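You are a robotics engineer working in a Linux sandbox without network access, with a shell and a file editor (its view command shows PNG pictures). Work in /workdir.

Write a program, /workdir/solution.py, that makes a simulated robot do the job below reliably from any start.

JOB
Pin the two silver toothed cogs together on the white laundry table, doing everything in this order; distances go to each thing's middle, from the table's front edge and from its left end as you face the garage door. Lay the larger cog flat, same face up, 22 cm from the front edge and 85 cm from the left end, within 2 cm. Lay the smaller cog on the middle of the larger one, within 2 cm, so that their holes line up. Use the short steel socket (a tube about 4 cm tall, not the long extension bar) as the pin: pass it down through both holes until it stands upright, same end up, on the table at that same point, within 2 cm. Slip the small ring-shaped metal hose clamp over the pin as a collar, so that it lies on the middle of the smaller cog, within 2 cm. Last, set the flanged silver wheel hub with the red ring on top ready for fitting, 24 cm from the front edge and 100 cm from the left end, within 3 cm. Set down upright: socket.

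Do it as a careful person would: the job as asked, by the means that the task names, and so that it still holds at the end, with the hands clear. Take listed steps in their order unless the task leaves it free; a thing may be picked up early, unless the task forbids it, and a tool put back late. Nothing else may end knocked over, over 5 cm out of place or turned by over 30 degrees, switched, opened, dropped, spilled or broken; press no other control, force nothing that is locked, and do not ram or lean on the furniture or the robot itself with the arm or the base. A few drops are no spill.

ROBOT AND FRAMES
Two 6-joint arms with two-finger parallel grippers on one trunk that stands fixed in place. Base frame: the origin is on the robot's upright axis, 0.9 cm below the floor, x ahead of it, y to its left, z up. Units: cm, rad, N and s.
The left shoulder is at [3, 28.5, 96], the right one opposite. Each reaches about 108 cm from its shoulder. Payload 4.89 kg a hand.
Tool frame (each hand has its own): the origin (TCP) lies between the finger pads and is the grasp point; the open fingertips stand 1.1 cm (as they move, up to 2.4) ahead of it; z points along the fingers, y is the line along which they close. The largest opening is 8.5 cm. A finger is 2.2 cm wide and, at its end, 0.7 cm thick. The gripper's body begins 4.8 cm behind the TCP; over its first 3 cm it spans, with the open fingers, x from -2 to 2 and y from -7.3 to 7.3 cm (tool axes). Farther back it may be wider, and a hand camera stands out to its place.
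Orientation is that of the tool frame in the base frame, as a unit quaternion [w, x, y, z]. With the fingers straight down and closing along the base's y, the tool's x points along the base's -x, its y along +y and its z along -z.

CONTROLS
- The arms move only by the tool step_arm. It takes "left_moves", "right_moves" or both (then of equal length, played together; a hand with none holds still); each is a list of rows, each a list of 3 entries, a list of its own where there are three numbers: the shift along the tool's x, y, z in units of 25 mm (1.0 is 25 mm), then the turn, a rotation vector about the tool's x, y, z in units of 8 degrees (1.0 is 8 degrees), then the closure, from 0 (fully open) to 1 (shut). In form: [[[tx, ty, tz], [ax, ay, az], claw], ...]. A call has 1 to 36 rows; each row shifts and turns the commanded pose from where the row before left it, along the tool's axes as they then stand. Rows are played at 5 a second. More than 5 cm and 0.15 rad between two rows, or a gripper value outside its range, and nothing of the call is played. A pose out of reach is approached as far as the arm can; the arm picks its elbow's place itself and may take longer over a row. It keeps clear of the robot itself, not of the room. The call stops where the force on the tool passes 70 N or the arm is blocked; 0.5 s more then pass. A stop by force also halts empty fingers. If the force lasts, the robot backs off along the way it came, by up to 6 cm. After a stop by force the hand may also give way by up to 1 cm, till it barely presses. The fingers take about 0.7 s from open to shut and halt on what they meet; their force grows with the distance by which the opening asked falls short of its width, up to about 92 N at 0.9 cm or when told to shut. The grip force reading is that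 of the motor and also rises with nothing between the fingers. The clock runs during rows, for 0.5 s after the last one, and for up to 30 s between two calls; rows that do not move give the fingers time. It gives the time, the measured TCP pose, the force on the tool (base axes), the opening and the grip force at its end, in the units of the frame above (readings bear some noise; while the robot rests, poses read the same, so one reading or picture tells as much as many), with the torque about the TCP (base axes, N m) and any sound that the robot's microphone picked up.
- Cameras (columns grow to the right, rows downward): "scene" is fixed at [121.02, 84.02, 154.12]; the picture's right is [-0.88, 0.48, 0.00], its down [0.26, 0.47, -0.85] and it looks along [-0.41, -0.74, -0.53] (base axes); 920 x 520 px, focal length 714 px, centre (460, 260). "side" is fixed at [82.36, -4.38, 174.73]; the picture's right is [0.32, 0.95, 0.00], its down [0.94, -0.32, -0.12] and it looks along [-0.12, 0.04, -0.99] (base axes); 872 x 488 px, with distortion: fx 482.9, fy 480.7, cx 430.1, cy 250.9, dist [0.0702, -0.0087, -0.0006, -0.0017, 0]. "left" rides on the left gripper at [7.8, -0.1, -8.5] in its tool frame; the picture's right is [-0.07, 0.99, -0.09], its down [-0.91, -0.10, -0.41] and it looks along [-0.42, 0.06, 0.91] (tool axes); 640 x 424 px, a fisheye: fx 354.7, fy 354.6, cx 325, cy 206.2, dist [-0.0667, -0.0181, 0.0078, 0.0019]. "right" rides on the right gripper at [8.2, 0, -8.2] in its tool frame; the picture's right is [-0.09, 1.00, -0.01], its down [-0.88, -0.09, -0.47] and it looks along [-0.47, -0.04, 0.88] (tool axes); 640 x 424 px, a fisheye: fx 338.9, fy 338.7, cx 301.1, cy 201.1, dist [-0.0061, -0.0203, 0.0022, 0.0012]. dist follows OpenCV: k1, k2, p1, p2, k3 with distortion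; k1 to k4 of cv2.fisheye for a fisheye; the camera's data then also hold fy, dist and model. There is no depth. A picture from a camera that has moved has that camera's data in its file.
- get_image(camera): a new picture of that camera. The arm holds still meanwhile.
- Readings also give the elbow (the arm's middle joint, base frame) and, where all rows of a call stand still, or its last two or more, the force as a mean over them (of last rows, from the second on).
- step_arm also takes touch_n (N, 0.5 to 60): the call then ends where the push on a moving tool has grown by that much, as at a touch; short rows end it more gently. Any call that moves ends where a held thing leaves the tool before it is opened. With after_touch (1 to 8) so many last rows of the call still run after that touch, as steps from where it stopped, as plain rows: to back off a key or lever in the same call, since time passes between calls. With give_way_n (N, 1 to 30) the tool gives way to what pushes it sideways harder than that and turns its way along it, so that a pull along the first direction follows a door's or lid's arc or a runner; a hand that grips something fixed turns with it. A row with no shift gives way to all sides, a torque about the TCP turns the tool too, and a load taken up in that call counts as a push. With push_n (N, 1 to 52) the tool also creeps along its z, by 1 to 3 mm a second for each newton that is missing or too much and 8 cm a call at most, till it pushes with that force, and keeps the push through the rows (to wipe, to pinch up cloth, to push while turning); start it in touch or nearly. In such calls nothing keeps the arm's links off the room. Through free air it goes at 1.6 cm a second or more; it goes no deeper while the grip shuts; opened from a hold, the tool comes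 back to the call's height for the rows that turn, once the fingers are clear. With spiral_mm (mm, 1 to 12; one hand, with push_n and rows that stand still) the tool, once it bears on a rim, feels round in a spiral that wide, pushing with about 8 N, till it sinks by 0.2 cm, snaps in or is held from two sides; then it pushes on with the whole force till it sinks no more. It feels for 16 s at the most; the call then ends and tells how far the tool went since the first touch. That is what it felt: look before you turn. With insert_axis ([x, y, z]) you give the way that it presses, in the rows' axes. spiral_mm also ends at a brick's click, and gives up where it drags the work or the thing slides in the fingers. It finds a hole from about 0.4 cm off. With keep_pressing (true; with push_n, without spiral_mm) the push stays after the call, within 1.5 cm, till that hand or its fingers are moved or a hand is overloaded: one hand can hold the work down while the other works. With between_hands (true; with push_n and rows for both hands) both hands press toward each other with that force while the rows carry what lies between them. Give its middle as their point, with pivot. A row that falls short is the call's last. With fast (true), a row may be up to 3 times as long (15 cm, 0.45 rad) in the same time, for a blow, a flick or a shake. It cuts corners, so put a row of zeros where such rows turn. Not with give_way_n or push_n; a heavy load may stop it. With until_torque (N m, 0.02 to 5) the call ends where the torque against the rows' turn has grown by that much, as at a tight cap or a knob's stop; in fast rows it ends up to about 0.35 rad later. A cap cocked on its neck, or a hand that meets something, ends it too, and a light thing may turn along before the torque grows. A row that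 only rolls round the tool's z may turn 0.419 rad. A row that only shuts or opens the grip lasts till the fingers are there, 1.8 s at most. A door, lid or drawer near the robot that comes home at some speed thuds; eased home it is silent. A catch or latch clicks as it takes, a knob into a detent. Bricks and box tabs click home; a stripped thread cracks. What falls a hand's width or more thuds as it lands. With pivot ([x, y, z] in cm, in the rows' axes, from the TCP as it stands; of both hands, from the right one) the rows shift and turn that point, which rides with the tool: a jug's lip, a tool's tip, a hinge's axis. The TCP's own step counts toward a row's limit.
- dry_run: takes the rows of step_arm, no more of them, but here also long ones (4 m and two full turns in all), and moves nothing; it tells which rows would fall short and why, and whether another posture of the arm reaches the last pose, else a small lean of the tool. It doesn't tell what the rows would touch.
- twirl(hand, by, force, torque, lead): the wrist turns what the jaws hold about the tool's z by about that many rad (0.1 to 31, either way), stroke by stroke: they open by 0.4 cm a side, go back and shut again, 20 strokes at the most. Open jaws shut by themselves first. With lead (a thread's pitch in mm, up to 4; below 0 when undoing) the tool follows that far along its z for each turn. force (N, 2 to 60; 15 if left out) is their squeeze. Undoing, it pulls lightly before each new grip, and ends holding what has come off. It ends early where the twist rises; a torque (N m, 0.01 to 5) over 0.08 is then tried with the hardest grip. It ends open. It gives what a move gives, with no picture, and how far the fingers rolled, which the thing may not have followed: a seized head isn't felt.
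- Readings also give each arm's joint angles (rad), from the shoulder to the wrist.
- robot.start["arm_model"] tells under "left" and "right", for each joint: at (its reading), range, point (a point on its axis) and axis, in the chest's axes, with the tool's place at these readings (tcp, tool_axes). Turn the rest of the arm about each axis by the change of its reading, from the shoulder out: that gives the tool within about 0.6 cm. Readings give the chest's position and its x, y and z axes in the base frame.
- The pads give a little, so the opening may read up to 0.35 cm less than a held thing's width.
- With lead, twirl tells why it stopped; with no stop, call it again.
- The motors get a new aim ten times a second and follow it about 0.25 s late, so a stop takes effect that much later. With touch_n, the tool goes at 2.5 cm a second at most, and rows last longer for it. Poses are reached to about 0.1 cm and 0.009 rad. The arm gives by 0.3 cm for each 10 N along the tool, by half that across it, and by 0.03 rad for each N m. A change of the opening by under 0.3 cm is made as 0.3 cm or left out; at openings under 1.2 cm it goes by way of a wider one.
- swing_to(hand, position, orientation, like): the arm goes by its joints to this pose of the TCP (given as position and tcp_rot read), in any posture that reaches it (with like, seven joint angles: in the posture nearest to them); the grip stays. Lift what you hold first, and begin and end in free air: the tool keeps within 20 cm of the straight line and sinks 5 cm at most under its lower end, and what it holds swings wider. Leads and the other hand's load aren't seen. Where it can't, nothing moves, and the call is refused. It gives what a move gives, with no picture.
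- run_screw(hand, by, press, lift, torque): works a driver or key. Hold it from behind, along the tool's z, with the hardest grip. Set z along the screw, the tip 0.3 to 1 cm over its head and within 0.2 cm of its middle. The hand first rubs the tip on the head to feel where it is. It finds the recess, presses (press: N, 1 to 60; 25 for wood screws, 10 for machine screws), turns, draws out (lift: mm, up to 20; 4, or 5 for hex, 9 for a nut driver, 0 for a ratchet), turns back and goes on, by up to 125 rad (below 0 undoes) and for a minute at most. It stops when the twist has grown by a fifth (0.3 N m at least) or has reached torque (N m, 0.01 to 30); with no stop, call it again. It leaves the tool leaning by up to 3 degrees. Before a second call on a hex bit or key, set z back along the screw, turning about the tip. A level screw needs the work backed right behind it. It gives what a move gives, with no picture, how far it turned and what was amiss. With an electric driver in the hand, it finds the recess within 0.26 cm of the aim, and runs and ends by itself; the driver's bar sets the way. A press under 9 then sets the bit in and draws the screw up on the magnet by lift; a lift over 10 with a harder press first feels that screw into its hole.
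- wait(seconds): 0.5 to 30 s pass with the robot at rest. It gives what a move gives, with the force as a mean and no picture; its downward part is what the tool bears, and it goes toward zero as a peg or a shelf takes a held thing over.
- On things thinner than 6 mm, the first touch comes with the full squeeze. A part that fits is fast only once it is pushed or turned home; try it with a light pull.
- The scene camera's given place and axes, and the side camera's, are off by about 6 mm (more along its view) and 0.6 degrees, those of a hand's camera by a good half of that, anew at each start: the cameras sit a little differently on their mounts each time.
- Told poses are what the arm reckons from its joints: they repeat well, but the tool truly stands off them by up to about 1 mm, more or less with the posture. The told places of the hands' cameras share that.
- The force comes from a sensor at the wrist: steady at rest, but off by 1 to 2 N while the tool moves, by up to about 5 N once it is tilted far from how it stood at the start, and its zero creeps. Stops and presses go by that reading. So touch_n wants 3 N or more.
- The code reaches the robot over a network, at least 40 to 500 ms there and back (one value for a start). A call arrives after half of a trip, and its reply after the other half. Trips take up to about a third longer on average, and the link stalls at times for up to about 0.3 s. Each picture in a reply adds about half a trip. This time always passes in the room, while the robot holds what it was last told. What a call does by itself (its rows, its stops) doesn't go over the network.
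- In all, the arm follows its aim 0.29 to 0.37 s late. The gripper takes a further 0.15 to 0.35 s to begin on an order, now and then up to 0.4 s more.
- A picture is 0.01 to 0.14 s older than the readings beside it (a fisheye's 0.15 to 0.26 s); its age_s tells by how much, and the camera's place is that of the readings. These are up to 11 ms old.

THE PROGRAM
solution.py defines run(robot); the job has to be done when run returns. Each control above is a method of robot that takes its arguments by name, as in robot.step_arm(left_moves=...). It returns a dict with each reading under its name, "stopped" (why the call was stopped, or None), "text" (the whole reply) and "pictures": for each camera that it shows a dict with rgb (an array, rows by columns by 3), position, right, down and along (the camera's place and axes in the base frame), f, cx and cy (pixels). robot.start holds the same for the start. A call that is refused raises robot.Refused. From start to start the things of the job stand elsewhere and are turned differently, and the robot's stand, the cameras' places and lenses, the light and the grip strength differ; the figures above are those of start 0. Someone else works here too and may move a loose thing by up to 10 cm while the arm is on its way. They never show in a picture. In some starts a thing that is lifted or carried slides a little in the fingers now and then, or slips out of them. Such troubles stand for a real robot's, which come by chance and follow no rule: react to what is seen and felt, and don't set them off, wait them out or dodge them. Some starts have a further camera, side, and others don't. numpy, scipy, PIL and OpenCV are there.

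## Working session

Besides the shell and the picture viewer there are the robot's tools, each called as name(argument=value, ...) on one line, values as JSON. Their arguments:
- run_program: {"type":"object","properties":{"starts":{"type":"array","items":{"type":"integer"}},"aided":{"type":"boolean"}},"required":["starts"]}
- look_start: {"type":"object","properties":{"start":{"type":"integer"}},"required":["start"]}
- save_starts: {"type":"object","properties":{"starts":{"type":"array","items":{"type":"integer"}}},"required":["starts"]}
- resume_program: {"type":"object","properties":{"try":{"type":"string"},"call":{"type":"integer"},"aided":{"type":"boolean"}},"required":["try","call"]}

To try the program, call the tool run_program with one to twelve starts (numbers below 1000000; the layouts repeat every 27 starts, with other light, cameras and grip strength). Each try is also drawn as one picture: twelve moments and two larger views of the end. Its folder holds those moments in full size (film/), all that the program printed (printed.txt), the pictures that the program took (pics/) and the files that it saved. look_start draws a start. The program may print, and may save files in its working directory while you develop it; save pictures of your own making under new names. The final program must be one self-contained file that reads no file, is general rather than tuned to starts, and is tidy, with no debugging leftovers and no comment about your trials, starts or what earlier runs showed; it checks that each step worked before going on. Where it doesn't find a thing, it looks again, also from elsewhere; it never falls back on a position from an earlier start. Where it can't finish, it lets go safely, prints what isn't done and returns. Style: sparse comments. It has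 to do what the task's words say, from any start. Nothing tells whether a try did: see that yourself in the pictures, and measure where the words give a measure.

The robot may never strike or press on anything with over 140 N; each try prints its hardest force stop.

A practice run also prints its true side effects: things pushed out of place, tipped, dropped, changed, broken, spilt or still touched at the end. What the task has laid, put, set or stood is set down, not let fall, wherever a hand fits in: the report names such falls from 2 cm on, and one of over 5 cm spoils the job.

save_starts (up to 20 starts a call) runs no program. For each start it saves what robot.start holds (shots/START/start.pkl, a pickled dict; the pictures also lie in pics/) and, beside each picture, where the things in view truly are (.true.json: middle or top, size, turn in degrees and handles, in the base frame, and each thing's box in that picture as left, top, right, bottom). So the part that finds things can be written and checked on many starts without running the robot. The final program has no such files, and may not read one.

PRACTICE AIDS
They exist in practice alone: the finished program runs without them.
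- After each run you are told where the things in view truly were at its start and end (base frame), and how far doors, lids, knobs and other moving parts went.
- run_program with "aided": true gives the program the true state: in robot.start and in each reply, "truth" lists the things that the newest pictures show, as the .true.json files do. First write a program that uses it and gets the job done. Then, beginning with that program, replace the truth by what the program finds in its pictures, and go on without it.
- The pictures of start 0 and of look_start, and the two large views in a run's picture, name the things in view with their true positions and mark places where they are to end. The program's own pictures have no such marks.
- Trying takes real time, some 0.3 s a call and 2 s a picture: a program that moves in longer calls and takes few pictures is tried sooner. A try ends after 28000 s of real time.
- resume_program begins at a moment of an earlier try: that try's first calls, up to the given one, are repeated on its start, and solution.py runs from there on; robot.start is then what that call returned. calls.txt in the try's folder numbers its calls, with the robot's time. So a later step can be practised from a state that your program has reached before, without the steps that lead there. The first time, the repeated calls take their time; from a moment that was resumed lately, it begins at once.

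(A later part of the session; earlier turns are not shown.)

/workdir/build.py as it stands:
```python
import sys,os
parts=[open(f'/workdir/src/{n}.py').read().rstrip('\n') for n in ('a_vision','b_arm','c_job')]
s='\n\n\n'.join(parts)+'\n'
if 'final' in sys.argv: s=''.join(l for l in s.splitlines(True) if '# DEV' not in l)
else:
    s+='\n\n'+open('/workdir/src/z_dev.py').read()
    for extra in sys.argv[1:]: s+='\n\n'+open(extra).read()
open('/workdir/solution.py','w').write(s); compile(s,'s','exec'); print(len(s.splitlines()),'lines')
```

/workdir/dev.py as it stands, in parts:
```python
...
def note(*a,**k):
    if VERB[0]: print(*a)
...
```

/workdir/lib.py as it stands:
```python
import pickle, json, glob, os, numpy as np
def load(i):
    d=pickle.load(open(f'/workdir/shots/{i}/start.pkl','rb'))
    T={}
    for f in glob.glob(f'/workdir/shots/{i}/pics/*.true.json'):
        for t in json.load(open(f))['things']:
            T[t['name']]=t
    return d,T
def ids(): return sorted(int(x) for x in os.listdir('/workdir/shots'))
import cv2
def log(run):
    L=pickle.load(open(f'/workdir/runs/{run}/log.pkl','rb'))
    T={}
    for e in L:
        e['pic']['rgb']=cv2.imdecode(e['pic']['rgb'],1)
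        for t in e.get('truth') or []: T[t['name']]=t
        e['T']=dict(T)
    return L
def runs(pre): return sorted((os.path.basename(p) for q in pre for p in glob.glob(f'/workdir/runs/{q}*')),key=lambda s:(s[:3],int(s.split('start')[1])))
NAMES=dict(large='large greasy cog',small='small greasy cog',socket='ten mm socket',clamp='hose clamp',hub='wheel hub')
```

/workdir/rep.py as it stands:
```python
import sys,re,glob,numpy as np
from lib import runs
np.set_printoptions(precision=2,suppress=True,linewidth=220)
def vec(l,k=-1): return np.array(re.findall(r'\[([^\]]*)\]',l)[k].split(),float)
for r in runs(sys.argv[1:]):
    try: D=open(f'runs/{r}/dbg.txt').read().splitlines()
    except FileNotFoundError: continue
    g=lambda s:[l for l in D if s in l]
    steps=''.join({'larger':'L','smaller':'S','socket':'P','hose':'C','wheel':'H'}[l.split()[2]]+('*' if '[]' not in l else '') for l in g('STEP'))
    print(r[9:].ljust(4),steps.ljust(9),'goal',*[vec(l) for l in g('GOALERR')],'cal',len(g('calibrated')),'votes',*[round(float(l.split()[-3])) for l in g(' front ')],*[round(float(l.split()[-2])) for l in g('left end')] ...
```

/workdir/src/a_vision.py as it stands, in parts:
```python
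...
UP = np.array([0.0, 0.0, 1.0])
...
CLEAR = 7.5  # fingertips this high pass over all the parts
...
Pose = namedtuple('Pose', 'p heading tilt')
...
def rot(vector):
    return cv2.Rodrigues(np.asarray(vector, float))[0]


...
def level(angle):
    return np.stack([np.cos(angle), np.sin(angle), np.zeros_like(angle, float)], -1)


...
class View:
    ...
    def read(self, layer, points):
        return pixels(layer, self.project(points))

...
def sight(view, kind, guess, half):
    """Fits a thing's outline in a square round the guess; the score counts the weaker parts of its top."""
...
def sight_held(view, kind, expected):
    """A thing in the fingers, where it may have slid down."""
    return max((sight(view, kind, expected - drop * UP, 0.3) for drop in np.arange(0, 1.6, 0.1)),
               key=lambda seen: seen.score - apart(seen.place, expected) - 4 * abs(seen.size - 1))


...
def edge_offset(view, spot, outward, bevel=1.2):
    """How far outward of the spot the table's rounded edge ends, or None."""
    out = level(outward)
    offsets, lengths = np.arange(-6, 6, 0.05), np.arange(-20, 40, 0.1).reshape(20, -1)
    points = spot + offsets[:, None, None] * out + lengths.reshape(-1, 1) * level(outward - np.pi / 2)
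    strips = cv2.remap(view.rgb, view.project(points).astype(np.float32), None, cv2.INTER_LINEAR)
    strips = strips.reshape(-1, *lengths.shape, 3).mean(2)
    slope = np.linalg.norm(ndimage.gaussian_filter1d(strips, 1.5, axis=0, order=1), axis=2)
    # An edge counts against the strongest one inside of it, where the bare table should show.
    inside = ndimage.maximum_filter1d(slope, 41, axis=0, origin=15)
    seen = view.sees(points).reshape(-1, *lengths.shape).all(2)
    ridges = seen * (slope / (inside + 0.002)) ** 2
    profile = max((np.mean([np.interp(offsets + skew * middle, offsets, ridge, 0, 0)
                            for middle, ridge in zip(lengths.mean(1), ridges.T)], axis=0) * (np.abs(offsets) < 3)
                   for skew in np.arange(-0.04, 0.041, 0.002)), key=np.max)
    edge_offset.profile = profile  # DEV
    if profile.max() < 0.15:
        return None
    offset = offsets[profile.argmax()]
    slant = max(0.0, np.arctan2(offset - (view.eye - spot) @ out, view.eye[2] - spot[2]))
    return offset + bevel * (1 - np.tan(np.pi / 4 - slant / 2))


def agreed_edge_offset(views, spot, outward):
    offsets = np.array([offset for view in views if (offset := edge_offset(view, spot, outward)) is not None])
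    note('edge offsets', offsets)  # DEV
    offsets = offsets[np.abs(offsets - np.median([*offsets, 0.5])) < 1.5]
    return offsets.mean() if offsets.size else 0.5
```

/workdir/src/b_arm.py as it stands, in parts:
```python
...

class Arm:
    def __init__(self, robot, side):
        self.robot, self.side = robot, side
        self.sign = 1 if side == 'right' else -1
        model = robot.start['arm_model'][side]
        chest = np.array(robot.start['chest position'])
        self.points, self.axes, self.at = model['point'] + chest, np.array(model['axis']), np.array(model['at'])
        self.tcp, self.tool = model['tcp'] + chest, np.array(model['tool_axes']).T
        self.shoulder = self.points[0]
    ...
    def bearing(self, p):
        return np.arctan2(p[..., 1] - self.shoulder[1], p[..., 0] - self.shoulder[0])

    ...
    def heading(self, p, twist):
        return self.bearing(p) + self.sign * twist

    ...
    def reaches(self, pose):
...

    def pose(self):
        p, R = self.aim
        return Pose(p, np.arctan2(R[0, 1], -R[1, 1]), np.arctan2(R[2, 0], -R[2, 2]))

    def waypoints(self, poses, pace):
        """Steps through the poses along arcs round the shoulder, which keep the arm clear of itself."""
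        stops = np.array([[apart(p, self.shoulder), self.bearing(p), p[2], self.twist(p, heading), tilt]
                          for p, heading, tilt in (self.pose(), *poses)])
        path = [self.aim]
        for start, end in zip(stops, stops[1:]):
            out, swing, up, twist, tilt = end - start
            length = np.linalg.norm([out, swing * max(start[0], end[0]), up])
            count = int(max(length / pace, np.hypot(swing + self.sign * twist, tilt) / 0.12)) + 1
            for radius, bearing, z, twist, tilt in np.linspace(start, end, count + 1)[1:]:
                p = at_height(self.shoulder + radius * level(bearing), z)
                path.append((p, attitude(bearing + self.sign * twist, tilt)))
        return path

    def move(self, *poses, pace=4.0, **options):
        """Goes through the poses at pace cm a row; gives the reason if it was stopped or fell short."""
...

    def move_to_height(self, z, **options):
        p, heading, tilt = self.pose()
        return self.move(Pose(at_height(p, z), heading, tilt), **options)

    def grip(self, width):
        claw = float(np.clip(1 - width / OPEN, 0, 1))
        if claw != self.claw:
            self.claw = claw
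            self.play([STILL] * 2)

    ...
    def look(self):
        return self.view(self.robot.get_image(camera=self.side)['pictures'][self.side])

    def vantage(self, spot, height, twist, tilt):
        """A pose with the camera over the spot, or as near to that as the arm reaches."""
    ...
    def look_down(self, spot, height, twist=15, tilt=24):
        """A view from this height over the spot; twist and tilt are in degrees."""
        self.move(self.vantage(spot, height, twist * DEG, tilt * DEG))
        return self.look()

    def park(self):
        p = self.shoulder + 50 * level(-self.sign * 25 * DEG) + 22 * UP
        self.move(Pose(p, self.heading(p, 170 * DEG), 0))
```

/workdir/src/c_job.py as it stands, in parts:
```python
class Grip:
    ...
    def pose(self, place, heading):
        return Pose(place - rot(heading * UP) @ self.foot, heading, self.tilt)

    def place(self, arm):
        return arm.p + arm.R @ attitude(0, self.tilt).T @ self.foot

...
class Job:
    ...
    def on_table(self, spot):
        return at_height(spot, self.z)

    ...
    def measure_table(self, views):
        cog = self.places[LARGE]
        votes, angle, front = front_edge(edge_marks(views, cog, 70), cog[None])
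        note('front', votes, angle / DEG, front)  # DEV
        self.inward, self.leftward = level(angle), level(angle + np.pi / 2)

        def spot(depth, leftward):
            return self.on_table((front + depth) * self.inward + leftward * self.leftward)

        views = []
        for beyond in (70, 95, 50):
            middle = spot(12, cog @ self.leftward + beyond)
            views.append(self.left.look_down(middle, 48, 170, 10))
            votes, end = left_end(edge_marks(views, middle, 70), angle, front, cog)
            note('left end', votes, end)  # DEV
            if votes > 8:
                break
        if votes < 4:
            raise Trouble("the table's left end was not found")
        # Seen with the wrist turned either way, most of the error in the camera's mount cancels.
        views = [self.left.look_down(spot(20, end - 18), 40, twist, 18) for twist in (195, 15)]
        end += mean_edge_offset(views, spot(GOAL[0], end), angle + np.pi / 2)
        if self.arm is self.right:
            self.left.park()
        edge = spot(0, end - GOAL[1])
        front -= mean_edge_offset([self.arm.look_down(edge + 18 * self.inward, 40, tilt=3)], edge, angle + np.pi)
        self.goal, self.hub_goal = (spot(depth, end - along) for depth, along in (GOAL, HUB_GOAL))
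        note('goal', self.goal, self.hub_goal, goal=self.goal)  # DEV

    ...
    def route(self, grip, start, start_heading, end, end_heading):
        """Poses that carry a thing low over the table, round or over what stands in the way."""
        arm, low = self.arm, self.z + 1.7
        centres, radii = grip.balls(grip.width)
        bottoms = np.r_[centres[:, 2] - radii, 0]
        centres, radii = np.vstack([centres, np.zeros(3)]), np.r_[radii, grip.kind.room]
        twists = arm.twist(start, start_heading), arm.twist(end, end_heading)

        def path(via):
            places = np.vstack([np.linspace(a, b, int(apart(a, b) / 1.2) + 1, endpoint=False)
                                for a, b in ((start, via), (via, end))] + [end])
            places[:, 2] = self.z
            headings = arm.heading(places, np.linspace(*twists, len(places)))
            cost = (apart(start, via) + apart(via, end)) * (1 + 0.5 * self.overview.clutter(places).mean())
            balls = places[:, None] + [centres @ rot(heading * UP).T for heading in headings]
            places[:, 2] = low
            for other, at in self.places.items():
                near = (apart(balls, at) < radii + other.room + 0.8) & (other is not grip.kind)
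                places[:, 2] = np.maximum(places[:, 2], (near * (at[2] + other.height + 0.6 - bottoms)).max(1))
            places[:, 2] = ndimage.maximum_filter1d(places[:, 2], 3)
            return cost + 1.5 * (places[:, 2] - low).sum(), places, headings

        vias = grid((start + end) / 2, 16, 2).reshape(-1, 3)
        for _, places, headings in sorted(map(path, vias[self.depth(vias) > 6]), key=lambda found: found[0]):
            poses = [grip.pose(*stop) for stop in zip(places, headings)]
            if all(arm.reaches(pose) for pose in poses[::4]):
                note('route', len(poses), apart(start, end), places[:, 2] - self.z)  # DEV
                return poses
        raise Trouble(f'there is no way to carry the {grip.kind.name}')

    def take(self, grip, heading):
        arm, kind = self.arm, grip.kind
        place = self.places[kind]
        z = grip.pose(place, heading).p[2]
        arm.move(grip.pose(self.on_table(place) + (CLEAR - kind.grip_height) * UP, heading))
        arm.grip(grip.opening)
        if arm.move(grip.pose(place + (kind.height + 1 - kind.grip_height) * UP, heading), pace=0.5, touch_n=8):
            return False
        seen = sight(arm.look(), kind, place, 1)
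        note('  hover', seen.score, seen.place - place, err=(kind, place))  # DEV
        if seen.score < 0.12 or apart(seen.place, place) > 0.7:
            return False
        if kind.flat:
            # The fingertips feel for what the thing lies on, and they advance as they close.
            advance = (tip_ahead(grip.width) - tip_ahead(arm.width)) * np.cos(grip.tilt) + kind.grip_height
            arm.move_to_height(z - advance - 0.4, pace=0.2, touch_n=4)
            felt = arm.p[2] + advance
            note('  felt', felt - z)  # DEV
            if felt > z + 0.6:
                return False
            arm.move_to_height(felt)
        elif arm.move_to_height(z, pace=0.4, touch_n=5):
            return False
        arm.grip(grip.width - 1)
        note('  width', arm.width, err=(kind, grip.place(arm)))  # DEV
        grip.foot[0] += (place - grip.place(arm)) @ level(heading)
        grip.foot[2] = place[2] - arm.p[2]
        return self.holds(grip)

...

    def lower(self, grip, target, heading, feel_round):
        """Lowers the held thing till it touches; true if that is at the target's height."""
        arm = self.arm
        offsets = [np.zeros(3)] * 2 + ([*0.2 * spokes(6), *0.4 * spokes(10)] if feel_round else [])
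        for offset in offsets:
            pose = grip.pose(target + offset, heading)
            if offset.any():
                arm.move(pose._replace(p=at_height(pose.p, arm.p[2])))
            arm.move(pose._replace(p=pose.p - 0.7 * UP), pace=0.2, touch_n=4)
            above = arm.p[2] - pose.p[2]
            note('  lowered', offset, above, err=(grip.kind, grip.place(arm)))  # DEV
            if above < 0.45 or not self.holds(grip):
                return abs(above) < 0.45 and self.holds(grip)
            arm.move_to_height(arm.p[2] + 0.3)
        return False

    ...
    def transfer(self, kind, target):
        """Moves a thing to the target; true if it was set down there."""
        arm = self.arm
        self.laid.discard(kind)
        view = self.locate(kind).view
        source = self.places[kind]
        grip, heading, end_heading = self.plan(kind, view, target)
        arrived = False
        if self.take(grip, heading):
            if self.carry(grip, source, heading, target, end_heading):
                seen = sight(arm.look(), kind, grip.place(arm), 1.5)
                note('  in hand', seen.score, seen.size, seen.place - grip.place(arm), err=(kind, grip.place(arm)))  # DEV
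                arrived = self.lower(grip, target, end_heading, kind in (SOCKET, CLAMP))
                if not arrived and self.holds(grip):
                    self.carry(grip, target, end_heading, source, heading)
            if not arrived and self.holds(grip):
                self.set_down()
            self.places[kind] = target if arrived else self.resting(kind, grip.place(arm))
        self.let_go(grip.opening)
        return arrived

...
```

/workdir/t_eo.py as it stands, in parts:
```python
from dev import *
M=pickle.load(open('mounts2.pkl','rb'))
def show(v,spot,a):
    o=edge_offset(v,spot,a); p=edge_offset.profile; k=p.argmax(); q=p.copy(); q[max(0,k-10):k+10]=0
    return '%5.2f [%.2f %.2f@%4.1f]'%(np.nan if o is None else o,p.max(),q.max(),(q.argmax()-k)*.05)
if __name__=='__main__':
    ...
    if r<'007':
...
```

```bash
cd /workdir && python3 - <<'E'
s=open('src/a_vision.py').read()
s=s.replace("""    offset = offsets[profile.argmax()]
""","""    peaks = (profile == ndimage.maximum_filter1d(profile, 11)) & (profile > 0.5 * profile.max())
    offset = offsets[peaks & (offsets < offsets[profile.argmax()] + bevel)][-1]
""")
s=s.replace("""    return max((sight(view, kind, expected - drop * UP, 0.3) for drop in np.arange(0, 1.6, 0.1)),""","""    drops = np.arange(0, min(kind.height - kind.grip_height - 0.25, 2), 0.1)
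    return max((sight(view, kind, expected - drop * UP, 0.3) for drop in drops),""")
open('src/a_vision.py','w').write(s)

s=open('src/b_arm.py').read()
a=s.index("    def pose(self)"); b=s.index("    def waypoints")
s=s[:a]+s[b:]
s=s.replace('''class Arm:''','''def as_pose(p, R):
    return Pose(p, np.arctan2(R[0, 1], -R[1, 1]), np.arctan2(R[2, 0], -R[2, 2]))


class Arm:''').replace("self.pose()","as_pose(*self.aim)")
s=s.replace('''    def move_to_height(''','''    def travel(self, pose):
        """Goes through free air, with the hand drawn in where the direct way is out of reach."""
        for pull in (0, 6, 12, 18):
            way = [q._replace(p=q.p - pull * level(self.bearing(q.p))) for q in (as_pose(*self.aim), pose)] + [pose]
            if all(self.reaches(as_pose(*step)) for step in self.waypoints(way, 4)[3:-3:2]):
                return self.move(*way)
        return self.move(pose)

    def move_to_height(''')
s=s.replace("self.move(self.vantage(","self.travel(self.vantage(").replace("self.move(Pose(p, self.heading(p, 170","self.travel(Pose(p, self.heading(p, 170")
open('src/b_arm.py','w').write(s)

s=open('src/c_job.py').read()
s=s.replace("mean_edge_offset","agreed_edge_offset").replace("views = [self.left.look_down(spot(20, end - 18), 40, twist, 18) for twist in (195, 15)]","views = [self.left.look_down(spot(15, end - 18), 42, twist, 18) for twist in (225, 120, 15)]")
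s=s.replace("at[2] + other.height + 0.6 - bottoms","at[2] + other.height + margin - bottoms").replace("arm, low = self.arm, self.z + 1.7","arm, low, margin = self.arm, self.z + 1.7, 0.7 if grip.kind.flat else 1.1")
s=s.replace("""                seen = sight(arm.look(), kind, grip.place(arm), 1.5)
                note('  in hand', seen.score, seen.size, seen.place - grip.place(arm), err=(kind, grip.place(arm)))  # DEV
""","""                self.check_hold(grip, end_heading)
""")
s=s.replace('''    def lower(''','''    def check_hold(self, grip, heading):
        expected = grip.place(self.arm)
        seen = sight_held(self.arm.look(), grip.kind, expected)
        note('  in hand', seen.score, seen.size, seen.place - expected, err=(grip.kind, expected))  # DEV
        slide = rot(-heading * UP) @ (seen.place - expected)
        if seen.score > 0.12:
            grip.foot += slide * (np.abs(slide) > 0.18)

    def lower(''')
s=s.replace("arm.move(grip.pose(self.on_table(place) + (CLEAR","arm.travel(grip.pose(self.on_table(place) + (CLEAR")
open('src/c_job.py','w').write(s)
s=open('rep.py').read()
s=s.replace("'|',D[-1]","'slid',*[l[l.index('['):] for l in g('in hand') if 'ERR' in l and np.abs(vec(l)).max()>.28],'|',D[-1]")
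open('rep.py','w').write(s)
E
python3 t_eo.py 009 | cut -c1-9,27-33,50-58,75-81,98-104; python3 build.py
```

```text
1  -0.07 -0.09 [| -0.26 [-0.38 [-0.18 [
6  -0.18 -0.09 [|  0.07 [-0.17 [ 0.19 [
9  -0.07 -0.04 [| -0.37 [-0.42 [ 0.49 [
14  0.03 -0.10 [| -0.30 [-0.21 [ 0.19 [
15 -0.11 -0.59 [| -0.68 [-0.42 [ 0.29 [
16 -0.13 -0.24 [| -0.38 [-0.22 [-0.39 [
17 -0.07 -0.09 [|  0.06 [-0.02 [ 0.13 [
18 -0.13 -0.29 [| -0.58 [-0.46 [ 0.14 [
19 -0.17 -0.44 [| -0.01 [ 0.13 [-0.33 [
20 -0.12 -0.09 [| -0.54 [-0.36 [-0.32 [
21 -0.13 -0.10 [| -0.25 [-0.07 [-0.53 [
22 -0.08 -0.10 [| -0.29 [-0.27 [ 0.59 [
1007 lines
```

run_program(starts=[23,24,25,26,27,29,30,31,32,34,35,43], aided=true)

```text
start 23: the program ran to its end; ended at 229 s after 102 calls; force stops 0; side effects: none; picture: runs/010_start23/film.png
truly, at the start (base frame, cm): large greasy cog middle [81.7, -34.2, 75.7], turned 6.0 degrees; laundry table top [97.1, -28.3, 75.2], turned -97.0 degrees; small greasy cog middle [83.1, -9.0, 75.7], turned -174.0 degrees; ten mm socket middle [93.8, -15.6, 77.1], turned -38.0 degrees; hose clamp middle [66.1, -26.9, 75.8], turned 153.0 degrees; wheel hub middle [104.6, -20.3, 77.8], turned 84.0 degrees; face cloth middle [81.9, 13.9, 75.5], its own corners [[92.1, -4.0, 75.5], [99.5, 23.1, 75.5], [72.3, 31.1, 75.5], [64.9, 3.9, 75.5]], 100% lying open
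truly, at the end (base frame, cm): large greasy cog middle [81.7, -34.2, 75.7], turned 6.0 degrees; laundry table top [97.1, -28.3, 75.2], turned -97.0 degrees; small greasy cog middle [83.1, -9.0, 75.7], turned -174.0 degrees; ten mm socket middle [93.8, -15.6, 77.1], turned -38.0 degrees; hose clamp middle [66.1, -26.9, 75.8], turned 153.0 degrees; wheel hub middle [104.6, -20.3, 77.8], turned 84.0 degrees; pet bowl middle [81.0, 42.3, 78.0], turned 113.0 degrees; face cloth middle [81.9, 13.9, 75.5], its own corners [[92.1, -4.0, 75.5], [99.5, 23.1, 75.5], [72.3, 31.1, 75.5], [64.9, 3.9, 75.5]], 100% lying open; kibble tub middle [100.1, 48.3, 82.2], turned -39.0 degrees; plastic cup middle [109.4, 25.3, 80.7], turned 114.0 degrees
truly, parts that move: hub bearing slides from 0 (shut) to 11 (open) mm: 0 at the start, 0 to 0 on the way, 0 at the end; clothespin jaw turns from 0 (shut) to 15 (open) degrees: -0 at the start, -0 to -0 on the way, -0 at the end; kitchen scale tare button slides from 0 (shut) to 2 (open) mm: -0 at the start, -0 to -0 on the way, -0 at the end; clothespin jaw turns from 0 (shut) to 15 (open) degrees: -0 at the start, -0 to -0 on the way, -0 at the end; clothespin jaw turns from 0 (shut) to 15 (open) degrees: -0 at the start, -0 to -0 on the way, -0 at the end; clothespin jaw turns from 0 (shut) to 15 (open) degrees: -0 at the start, -0 to -0 on the way, -0 at the end
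Stopped, as the hose clamp was not found. Not in place: larger cog, smaller cog, socket, hose clamp, wheel hub.

start 24: the program ran to its end; ended at 482 s after 187 calls; force stops 0; side effects: none; picture: runs/010_start24/film.png
truly, at the start (base frame, cm): large greasy cog middle [79.8, -2.1, 75.9], turned -15.0 degrees; laundry table top [96.0, -8.7, 75.5], turned -86.0 degrees; small greasy cog middle [75.4, 7.5, 75.9], turned -179.0 degrees; ten mm socket middle [97.8, 4.2, 77.4], turned -153.0 degrees; hose clamp middle [75.4, -27.2, 76.1], turned -100.0 degrees; wheel hub middle [99.1, -9.4, 78.1], turned -171.0 degrees; face cloth middle [73.4, 30.1, 75.8], its own corners [[86.7, 14.3, 75.8], [89.2, 42.3, 75.8], [61.0, 45.3, 75.8], [58.5, 17.2, 75.8]], 100% lying open
truly, at the end (base frame, cm): large greasy cog middle [81.1, -9.8, 75.9], turned -20.0 degrees; laundry table top [96.0, -8.7, 75.5], turned -86.0 degrees; small greasy cog middle [81.2, -9.9, 76.8], turned 169.0 degrees; ten mm socket middle [81.1, -9.9, 77.4], turned -159.0 degrees; hose clamp middle [81.0, -10.3, 77.9], turned -96.0 degrees; wheel hub middle [84.0, -24.7, 78.1], turned -178.0 degrees; hub bearing middle [84.0, -24.7, 81.2], slid to 0.0 (shut 0.0, open 1.1); pet bowl middle [69.8, 56.3, 78.2], turned 58.0 degrees
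truly, parts that move: hub bearing slides from 0 (shut) to 11 (open) mm: 0 at the start, 0 to 0 on the way, 0 at the end; clothespin jaw turns from 0 (shut) to 15 (open) degrees: -0 at the start, -0 to -0 on the way, -0 at the end; clothespin jaw turns from 0 (shut) to 15 (open) degrees: -0 at the start, -0 to -0 on the way, -0 at the end; kitchen scale tare button slides from 0 (shut) to 2 (open) mm: -0 at the start, -0 to -0 on the way, -0 at the end; clothespin jaw turns from 0 (shut) to 15 (open) degrees: -0 at the start, -0 to -0 on the way, -0 at the end; clothespin jaw turns from 0 (shut) to 15 (open) degrees: -0 at the start, -0 to -0 on the way, -0 at the end

start 25: the program ran to its end; ended at 333 s after 135 calls; force stops 0; side effects: none; picture: runs/010_start25/film.png
truly, at the start (base frame, cm): large greasy cog middle [82.9, -28.4, 77.4], turned 128.0 degrees; laundry table top [100.6, -17.3, 76.9], turned -93.0 degrees; small greasy cog middle [83.2, -4.5, 77.4], turned 174.0 degrees; ten mm socket middle [94.2, -13.7, 78.8], turned -132.0 degrees; hose clamp middle [73.7, -4.8, 77.5], turned 15.0 degrees; wheel hub middle [104.5, -24.2, 79.5], turned 17.0 degrees; dish towel middle [80.1, -76.4, 77.5], its own corners [[89.7, -57.2, 77.2], [89.3, -57.4, 77.8], [84.4, -96.9, 77.8], [84.8, -97.0, 77.2]], 55% lying open; face cloth middle [82.4, 23.8, 77.2], its own corners [[93.9, 6.6, 77.2], [99.4, 34.2, 77.2], [71.7, 40.2, 77.2], [66.1, 12.6, 77.2]], 100% lying open
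truly, at the end (base frame, cm): large greasy cog middle [85.8, -16.7, 77.4], turned 136.0 degrees; laundry table top [100.6, -17.3, 76.9], turned -93.0 degrees; small greasy cog middle [85.9, -16.6, 78.3], turned 166.0 degrees; ten mm socket middle [85.8, -16.7, 78.8], turned -132.0 degrees; hose clamp middle [86.3, -16.7, 79.3], turned 3.0 degrees; wheel hub middle [86.9, -31.8, 79.5], turned 14.0 degrees; hub bearing middle [86.9, -31.8, 82.6], slid to 0.0 (shut 0.0, open 1.1)
truly, parts that move: hub bearing slides from 0 (shut) to 11 (open) mm: 0 at the start, 0 to 0 on the way, 0 at the end; kitchen scale tare button slides from 0 (shut) to 2 (open) mm: -0 at the start, -0 to -0 on the way, -0 at the end; clothespin jaw turns from 0 (shut) to 15 (open) degrees: -0 at the start, -0 to -0 on the way, -0 at the end; clothespin jaw turns from 0 (shut) to 15 (open) degrees: -0 at the start, -0 to -0 on the way, -0 at the end; clothespin jaw turns from 0 (shut) to 15 (open) degrees: -0 at the start, -0 to -0 on the way, -0 at the end

start 26: the program ran to its end; ended at 353 s after 132 calls; force stops 0; side effects: none; picture: runs/010_start26/film.png
truly, at the start (base frame, cm): large greasy cog middle [78.0, -0.3, 76.9], turned -92.0 degrees; laundry table top [95.9, -5.9, 76.5], turned -84.0 degrees; small greasy cog middle [76.5, 11.1, 76.9], turned -97.0 degrees; ten mm socket middle [99.6, -2.0, 78.4], turned -135.0 degrees; hose clamp middle [64.1, -5.0, 77.1], turned 51.0 degrees; wheel hub middle [91.7, 1.1, 79.1], turned 176.0 degrees; face cloth middle [71.8, 31.9, 76.8], its own corners [[85.7, 16.7, 76.8], [87.1, 44.8, 76.8], [58.7, 46.6, 76.8], [57.4, 18.5, 76.8]], 100% lying open; plastic cup middle [94.0, 46.7, 82.0], turned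 50.0 degrees; kibble tub middle [85.5, 59.2, 83.5], turned -101.0 degrees; pet bowl middle [63.1, 62.2, 79.2], turned 105.0 degrees; hub bearing middle [91.7, 1.1, 82.2], slid to 0.0 (shut 0.0, open 1.1); socket extension middle [101.2, 18.5, 77.1], turned 152.0 degrees
truly, at the end (base frame, cm): large greasy cog middle [81.1, -7.5, 76.9], turned -94.0 degrees; laundry table top [95.9, -5.9, 76.5], turned -84.0 degrees; small greasy cog middle [81.2, -7.6, 77.8], turned -107.0 degrees; ten mm socket middle [81.1, -7.7, 78.4], turned -143.0 degrees; hose clamp middle [81.4, -7.3, 78.9], turned 55.0 degrees; wheel hub middle [84.6, -22.3, 79.1], turned 163.0 degrees; hub bearing middle [84.6, -22.3, 82.2], slid to 0.0 (shut 0.0, open 1.1)
truly, parts that move: hub bearing slides from 0 (shut) to 11 (open) mm: 0 at the start, 0 to 0 on the way, 0 at the end; clothespin jaw turns from 0 (shut) to 15 (open) degrees: -0 at the start, -0 to -0 on the way, -0 at the end; clothespin jaw turns from 0 (shut) to 15 (open) degrees: -0 at the start, -0 to -0 on the way, -0 at the end; clothespin jaw turns from 0 (shut) to 15 (open) degrees: -0 at the start, -0 to -0 on the way, -0 at the end

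start 27: the program ran to its end; ended at 329 s after 137 calls; force stops 0; side effects: none; picture: runs/010_start27/film.png
truly, at the start (base frame, cm): large greasy cog middle [74.7, -8.8, 77.3], turned -34.0 degrees; laundry table top [99.5, -7.5, 76.9], turned -87.0 degrees; small greasy cog middle [75.0, 6.8, 77.3], turned -65.0 degrees; ten mm socket middle [95.5, -0.3, 78.8], turned -26.0 degrees; hose clamp middle [83.4, 12.0, 77.5], turned -156.0 degrees; wheel hub middle [100.4, -11.8, 79.5], turned -88.0 degrees; face cloth middle [77.1, 31.4, 77.2], its own corners [[90.3, 15.5, 77.2], [93.0, 43.6, 77.2], [64.7, 46.7, 77.2], [62.1, 18.6, 77.2]], 100% lying open
truly, at the end (base frame, cm): large greasy cog middle [84.6, -8.5, 77.3], turned -37.0 degrees; laundry table top [99.5, -7.5, 76.9], turned -87.0 degrees; small greasy cog middle [84.7, -8.5, 78.2], turned -77.0 degrees; ten mm socket middle [84.8, -8.4, 78.8], turned -29.0 degrees; hose clamp middle [84.4, -8.4, 79.3], turned -171.0 degrees; wheel hub middle [87.5, -23.4, 79.5], turned -93.0 degrees; hub bearing middle [87.5, -23.4, 82.6], slid to 0.0 (shut 0.0, open 1.1); pet bowl middle [72.0, 61.9, 79.6], turned 105.0 degrees
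truly, parts that move: hub bearing slides from 0 (shut) to 11 (open) mm: 0 at the start, 0 to 0 on the way, 0 at the end; clothespin jaw turns from 0 (shut) to 15 (open) degrees: -0 at the start, -0 to -0 on the way, -0 at the end; clothespin jaw turns from 0 (shut) to 15 (open) degrees: -0 at the start, -0 to -0 on the way, -0 at the end; clothespin jaw turns from 0 (shut) to 15 (open) degrees: -0 at the start, -0 to -0 on the way, -0 at the end

start 29: the program ran to its end; ended at 321 s after 135 calls; force stops 0; side effects: none; picture: runs/010_start29/film.png
truly, at the start (base frame, cm): large greasy cog middle [73.3, -15.6, 76.3], turned -89.0 degrees; laundry table top [94.3, -19.4, 75.9], turned -92.0 degrees; small greasy cog middle [77.9, -5.8, 76.3], turned 18.0 degrees; ten mm socket middle [89.2, -4.7, 77.8], turned -109.0 degrees; hose clamp middle [70.7, -30.4, 76.5], turned 126.0 degrees; wheel hub middle [88.5, -15.7, 78.5], turned -94.0 degrees; face cloth middle [75.7, 21.4, 76.2], its own corners [[87.4, 4.4, 76.2], [92.6, 32.0, 76.2], [64.8, 37.8, 76.2], [59.6, 10.1, 76.2]], 100% lying open
truly, at the end (base frame, cm): large greasy cog middle [79.5, -19.0, 76.3], turned -93.0 degrees; laundry table top [94.3, -19.4, 75.9], turned -92.0 degrees; small greasy cog middle [79.5, -18.9, 77.2], turned 9.0 degrees; ten mm socket middle [79.4, -18.9, 77.8], turned -116.0 degrees; hose clamp middle [79.1, -18.8, 78.3], turned 161.0 degrees; wheel hub middle [81.1, -33.9, 78.5], turned -100.0 degrees; hub bearing middle [81.1, -33.9, 81.6], slid to 0.0 (shut 0.0, open 1.1)
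truly, parts that move: hub bearing slides from 0 (shut) to 11 (open) mm: 0 at the start, 0 to 0 on the way, 0 at the end; kitchen scale tare button slides from 0 (shut) to 2 (open) mm: -0 at the start, -0 to -0 on the way, -0 at the end; clothespin jaw turns from 0 (shut) to 15 (open) degrees: -0 at the start, -0 to -0 on the way, -0 at the end; clothespin jaw turns from 0 (shut) to 15 (open) degrees: -0 at the start, -0 to -0 on the way, -0 at the end; clothespin jaw turns from 0 (shut) to 15 (open) degrees: -0 at the start, -0 to -0 on the way, -0 at the end

start 30: the program ran to its end; ended at 349 s after 135 calls; force stops 0; side effects: none; picture: runs/010_start30/film.png
truly, at the start (base frame, cm): large greasy cog middle [79.4, -35.5, 77.1], turned 168.0 degrees; laundry table top [98.3, -20.6, 76.7], turned -91.0 degrees; small greasy cog middle [80.6, -5.3, 77.1], turned 89.0 degrees; ten mm socket middle [100.0, -9.7, 78.6], turned 10.0 degrees; hose clamp middle [64.2, -23.8, 77.3], turned 3.0 degrees; wheel hub middle [107.4, -26.2, 79.3], turned -87.0 degrees
truly, at the end (base frame, cm): large greasy cog middle [83.6, -20.3, 77.1], turned 179.0 degrees; laundry table top [98.3, -20.6, 76.7], turned -91.0 degrees; small greasy cog middle [83.6, -20.3, 78.0], turned 78.0 degrees; ten mm socket middle [83.7, -20.3, 78.6], turned 6.0 degrees; hose clamp middle [84.1, -20.1, 79.1], turned 23.0 degrees; wheel hub middle [85.3, -35.3, 79.3], turned -91.0 degrees; hub bearing middle [85.3, -35.3, 82.4], slid to 0.0 (shut 0.0, open 1.1)
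truly, parts that move: hub bearing slides from 0 (shut) to 11 (open) mm: 0 at the start, 0 to 0 on the way, 0 at the end; kitchen scale tare button slides from 0 (shut) to 2 (open) mm: -0 at the start, -0 to -0 on the way, -0 at the end; clothespin jaw turns from 0 (shut) to 15 (open) degrees: -0 at the start, -0 to -0 on the way, -0 at the end; clothespin jaw turns from 0 (shut) to 15 (open) degrees: -0 at the start, -0 to -0 on the way, -0 at the end; clothespin jaw turns from 0 (shut) to 15 (open) degrees: -0 at the start, -0 to -0 on the way, -0 at the end

start 31: the program ran to its end; ended at 337 s after 133 calls; force stops 0; side effects: none; picture: runs/010_start31/film.png
truly, at the start (base frame, cm): large greasy cog middle [65.3, -25.9, 75.7], turned -114.0 degrees; laundry table top [96.4, -18.3, 75.3], turned -90.0 degrees; small greasy cog middle [70.2, -6.5, 75.7], turned -97.0 degrees; ten mm socket middle [76.9, -6.2, 77.2], turned 179.0 degrees; hose clamp middle [76.1, -35.3, 75.9], turned 126.0 degrees; wheel hub middle [100.4, -22.1, 77.9], turned -172.0 degrees; face cloth middle [76.3, 21.8, 75.6], its own corners [[88.6, 5.2, 75.6], [92.8, 33.0, 75.6], [64.8, 37.7, 75.6], [60.6, 9.9, 75.6]], 100% lying open
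truly, at the end (base frame, cm): large greasy cog middle [81.7, -18.7, 75.7], turned -112.0 degrees; laundry table top [96.4, -18.3, 75.3], turned -90.0 degrees; small greasy cog middle [81.7, -18.7, 76.6], turned -109.0 degrees; ten mm socket middle [81.7, -18.8, 77.2], turned 170.0 degrees; hose clamp middle [81.5, -18.5, 77.7], turned 137.0 degrees; wheel hub middle [83.5, -33.7, 77.9], turned -178.0 degrees; hub bearing middle [83.5, -33.7, 81.0], slid to 0.0 (shut 0.0, open 1.1); socket extension middle [99.7, -0.1, 75.9], turned 90.0 degrees
truly, parts that move: hub bearing slides from 0 (shut) to 11 (open) mm: 0 at the start, 0 to 0 on the way, 0 at the end; kitchen scale tare button slides from 0 (shut) to 2 (open) mm: -0 at the start, -0 to -0 on the way, -0 at the end; clothespin jaw turns from 0 (shut) to 15 (open) degrees: -0 at the start, -0 to -0 on the way, -0 at the end; clothespin jaw turns from 0 (shut) to 15 (open) degrees: -0 at the start, -0 to -0 on the way, -0 at the end; clothespin jaw turns from 0 (shut) to 15 (open) degrees: -0 at the start, -0 to -0 on the way, -0 at the end; clothespin jaw turns from 0 (shut) to 15 (open) degrees: -0 at the start, -0 to -0 on the way, -0 at the end

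start 32: the program ran to its end; ended at 374 s after 143 calls; force stops 0; side effects: none; picture: runs/010_start32/film.png
truly, at the start (base frame, cm): large greasy cog middle [73.0, -15.6, 75.6], turned 99.0 degrees; laundry table top [103.6, -2.9, 75.1], turned -84.0 degrees; small greasy cog middle [76.1, 2.5, 75.6], turned 16.0 degrees; ten mm socket middle [96.7, 4.0, 77.0], turned 58.0 degrees; hose clamp middle [76.0, -5.7, 75.7], turned -129.0 degrees; wheel hub middle [101.0, -9.4, 77.7], turned -4.0 degrees; face cloth middle [79.5, 35.0, 75.4], its own corners [[93.4, 19.7, 75.4], [94.8, 47.8, 75.4], [66.4, 49.7, 75.4], [65.1, 21.5, 75.4]], 100% lying open; dish towel middle [92.2, -64.4, 75.7], its own corners [[98.8, -43.9, 75.4], [98.5, -44.2, 76.0], [99.5, -84.0, 76.0], [99.9, -84.0, 75.4]], 55% lying open
truly, at the end (base frame, cm): large greasy cog middle [88.9, -4.4, 75.6], turned 101.0 degrees; laundry table top [103.6, -2.9, 75.1], turned -84.0 degrees; small greasy cog middle [89.0, -4.4, 76.5], turned 7.0 degrees; ten mm socket middle [89.0, -4.4, 77.0], turned 56.0 degrees; hose clamp middle [88.8, -4.8, 77.5], turned -125.0 degrees; wheel hub middle [92.5, -19.1, 77.7], turned -8.0 degrees; hub bearing middle [92.5, -19.1, 80.8], slid to 0.0 (shut 0.0, open 1.1); socket extension middle [104.8, 15.7, 75.7], turned 96.0 degrees
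truly, parts that move: hub bearing slides from 0 (shut) to 11 (open) mm: 0 at the start, 0 to 0 on the way, 0 at the end; kitchen scale tare button slides from 0 (shut) to 2 (open) mm: -0 at the start, -0 to -0 on the way, -0 at the end; clothespin jaw turns from 0 (shut) to 15 (open) degrees: -0 at the start, -0 to -0 on the way, -0 at the end; clothespin jaw turns from 0 (shut) to 15 (open) degrees: -0 at the start, -0 to -0 on the way, -0 at the end; clothespin jaw turns from 0 (shut) to 15 (open) degrees: -0 at the start, -0 to -0 on the way, -0 at the end; clothespin jaw turns from 0 (shut) to 15 (open) degrees: -0 at the start, -0 to -0 on the way, -0 at the end

start 34: the program ran to its end; ended at 348 s after 133 calls; force stops 0; side effects: none; picture: runs/010_start34/film.png
truly, at the start (base frame, cm): large greasy cog middle [86.1, -22.7, 76.4], turned 97.0 degrees; laundry table top [95.3, -12.0, 75.9], turned -88.0 degrees; small greasy cog middle [80.8, 2.1, 76.4], turned -92.0 degrees; ten mm socket middle [90.5, 1.5, 77.8], turned 23.0 degrees; hose clamp middle [67.6, -33.8, 76.5], turned 144.0 degrees; wheel hub middle [102.0, -35.7, 78.5], turned -16.0 degrees; face cloth middle [73.5, 27.2, 76.2], its own corners [[86.5, 11.2, 76.2], [89.5, 39.2, 76.2], [61.3, 42.7, 76.2], [58.3, 14.7, 76.2]], 100% lying open
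truly, at the end (base frame, cm): large greasy cog middle [80.5, -12.9, 76.4], turned 106.0 degrees; laundry table top [95.3, -12.0, 75.9], turned -88.0 degrees; small greasy cog middle [80.4, -12.9, 77.3], turned -101.0 degrees; ten mm socket middle [80.4, -13.0, 77.8], turned 17.0 degrees; hose clamp middle [80.1, -12.8, 78.3], turned 154.0 degrees; wheel hub middle [83.0, -27.8, 78.5], turned -9.0 degrees; hub bearing middle [83.0, -27.8, 81.6], slid to 0.0 (shut 0.0, open 1.1); pet bowl middle [66.3, 56.8, 78.7], turned 92.0 degrees
truly, parts that move: hub bearing slides from 0 (shut) to 11 (open) mm: 0 at the start, 0 to 0 on the way, 0 at the end; kitchen scale tare button slides from 0 (shut) to 2 (open) mm: -0 at the start, -0 to -0 on the way, -0 at the end; clothespin jaw turns from 0 (shut) to 15 (open) degrees: -0 at the start, -0 to -0 on the way, -0 at the end; clothespin jaw turns from 0 (shut) to 15 (open) degrees: -0 at the start, -0 to -0 on the way, -0 at the end; clothespin jaw turns from 0 (shut) to 15 (open) degrees: -0 at the start, -0 to -0 on the way, -0 at the end; clothespin jaw turns from 0 (shut) to 15 (open) degrees: -0 at the start, -0 to -0 on the way, -0 at the end

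start 35: the program ran to its end; ended at 362 s after 134 calls; force stops 0; side effects: none; picture: runs/010_start35/film.png
truly, at the start (base frame, cm): large greasy cog middle [82.6, 48.2, 76.6], turned 21.0 degrees; laundry table top [81.3, 64.4, 76.1], turned -43.0 degrees; small greasy cog middle [64.5, 66.4, 76.6], turned 52.0 degrees; ten mm socket middle [75.3, 72.3, 78.0], turned -18.0 degrees; hose clamp middle [64.6, 35.7, 76.7], turned 62.0 degrees; wheel hub middle [83.2, 68.9, 78.7], turned 140.0 degrees; face cloth middle [38.3, 77.1, 76.4], its own corners [[58.8, 74.7, 76.4], [41.3, 96.8, 76.4], [18.7, 79.5, 76.4], [36.3, 57.4, 76.4]], 100% lying open
truly, at the end (base frame, cm): large greasy cog middle [71.3, 53.4, 76.6], turned 26.0 degrees; laundry table top [81.3, 64.4, 76.1], turned -43.0 degrees; small greasy cog middle [71.3, 53.4, 77.5], turned 39.0 degrees; ten mm socket middle [71.3, 53.4, 78.0], turned -32.0 degrees; hose clamp middle [71.3, 53.8, 78.5], turned 83.0 degrees; wheel hub middle [83.5, 44.6, 78.7], turned 123.0 degrees; hub bearing middle [83.5, 44.6, 81.8], slid to 0.0 (shut 0.0, open 1.1); socket extension middle [74.4, 83.8, 76.7], turned 137.0 degrees
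truly, parts that move: hub bearing slides from 0 (shut) to 11 (open) mm: 0 at the start, 0 to 0 on the way, 0 at the end; kitchen scale tare button slides from 0 (shut) to 2 (open) mm: -0 at the start, -0 to -0 on the way, -0 at the end; clothespin jaw turns from 0 (shut) to 15 (open) degrees: -0 at the start, -0 to -0 on the way, -0 at the end; clothespin jaw turns from 0 (shut) to 15 (open) degrees: -0 at the start, -0 to -0 on the way, -0 at the end; clothespin jaw turns from 0 (shut) to 15 (open) degrees: -0 at the start, -0 to -0 on the way, -0 at the end; clothespin jaw turns from 0 (shut) to 15 (open) degrees: -0 at the start, -0 to -0 on the way, -0 at the end; clothespin jaw turns from 0 (shut) to 15 (open) degrees: -0 at the start, -0 to -0 on the way, -0 at the end

start 43: the program ran to its end; ended at 383 s after 147 calls; force stops 0; side effects: none; picture: runs/010_start43/film.png
truly, at the start (base frame, cm): large greasy cog middle [41.8, -77.2, 77.3], turned -74.0 degrees; laundry table top [64.2, -77.1, 76.9], turned -130.0 degrees; small greasy cog middle [60.7, -57.7, 77.3], turned 55.0 degrees; ten mm socket middle [76.5, -66.5, 78.8], turned -125.0 degrees; hose clamp middle [62.2, -70.3, 77.5], turned -126.0 degrees; wheel hub middle [71.7, -80.7, 79.5], turned -115.0 degrees; dish towel middle [12.3, -112.1, 77.4], its own corners [[31.6, -102.5, 77.2], [31.2, -102.4, 77.7], [3.4, -131.0, 77.7], [3.7, -131.3, 77.2]], 55% lying open
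truly, at the end (base frame, cm): large greasy cog middle [52.7, -67.8, 77.3], turned -59.0 degrees; laundry table top [64.2, -77.1, 76.9], turned -130.0 degrees; small greasy cog middle [52.8, -67.9, 78.2], turned 37.0 degrees; ten mm socket middle [52.8, -67.8, 78.8], turned -134.0 degrees; hose clamp middle [52.5, -68.1, 79.3], turned -132.0 degrees; wheel hub middle [44.9, -80.4, 79.5], turned -130.0 degrees; hub bearing middle [44.9, -80.4, 82.6], slid to 0.0 (shut 0.0, open 1.1)
truly, parts that move: hub bearing slides from 0 (shut) to 11 (open) mm: 0 at the start, 0 to 0 on the way, 0 at the end; clothespin jaw turns from 0 (shut) to 15 (open) degrees: -0 at the start, -0 to -0 on the way, -0 at the end; clothespin jaw turns from 0 (shut) to 15 (open) degrees: -0 at the start, -0 to -0 on the way, -0 at the end; clothespin jaw turns from 0 (shut) to 15 (open) degrees: -0 at the start, -0 to -0 on the way, -0 at the end; clothespin jaw turns from 0 (shut) to 15 (open) degrees: -0 at the start, -0 to -0 on the way, -0 at the end; clothespin jaw turns from 0 (shut) to 15 (open) degrees: -0 at the start, -0 to -0 on the way, -0 at the end
```

```bash
cd /workdir && python3 rep.py 010
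```

```text
23             goal [-0.14 44.33  0.09] cal 1 votes 72 9 likely 10 low 0 off slid | 102/53 END 228.7
24   LSPPPPCH  goal [ 0.02 -0.13  0.02] cal 1 votes 92 32 likely 4 low 8 off 0.04 0.11 0.05 0.06 0.08 slid | 187/60 END 481.7
25   LSPCH     goal [ 0.18 -0.22  0.07] cal 1 votes 65 8 32 likely 4 low 5 off 0.08 0.08 0.06 0.18 0.08 slid | 135/49 END 332.6
26   LSPCH     goal [ 0.11 -0.08 -0.13] cal 1 votes 96 33 likely 4 low 5 off 0.03 0.09 0.1 0.08 0.04 slid | 132/48 END 352.3
27   LSPCH     goal [ 0.06 -0.3  -0.  ] cal 1 votes 91 32 likely 4 low 5 off 0.08 0.13 0.15 0.07 0.06 slid | 137/49 END 329.1
29   LSPCH     goal [ 0.12  0.   -0.08] cal 1 votes 97 30 likely 4 low 5 off 0.01 0.1 0.09 0.06 0.21 slid [ 0.27  0.11 -1.9 ] ERR [-0.35 -0.07  1.77] tilt 0 | 135/49 END 320.5
30   LSPCH     goal [0.28 0.03 0.02] cal 1 votes 80 27 likely 4 low 5 off 0.03 0.08 0.08 0.06 0.02 slid | 135/49 END 348.2
31   LSPCH     goal [ 0.32 -0.44  0.04] cal 1 votes 72 22 likely 4 low 5 off 0.03 0.08 0.07 0.08 0.05 slid | 133/48 END 337.0
32   LSPCH     goal [0.13 0.   0.01] cal 1 votes 74 13 likely 4 low 5 off 0.02 0.12 0.09 0.05 0.08 slid | 143/53 END 372.9
34   LSPCH     goal [ 0.16 -0.38  0.04] cal 1 votes 76 12 likely 4 low 5 off 0.05 0.08 0.06 0.08 0.06 slid | 133/48 END 347.4
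35   LSPCH     goal [ 0.05 -0.06  0.07] cal 1 votes 107 19 likely 4 low 5 off 0.06 0.09 0.04 0.07 0.01 slid | 134/49 END 360.9
43   LSSPCH    goal [ 0.19 -0.18 -0.02] cal 1 votes 85 22 likely 5 low 5 off 0.02 0.12 0.04 0.02 0.31 slid [ 0.22  0.18 -1.9 ] ERR [-0.29 -0.16  1.76] tilt 0 | 147/53 END 382.7
```

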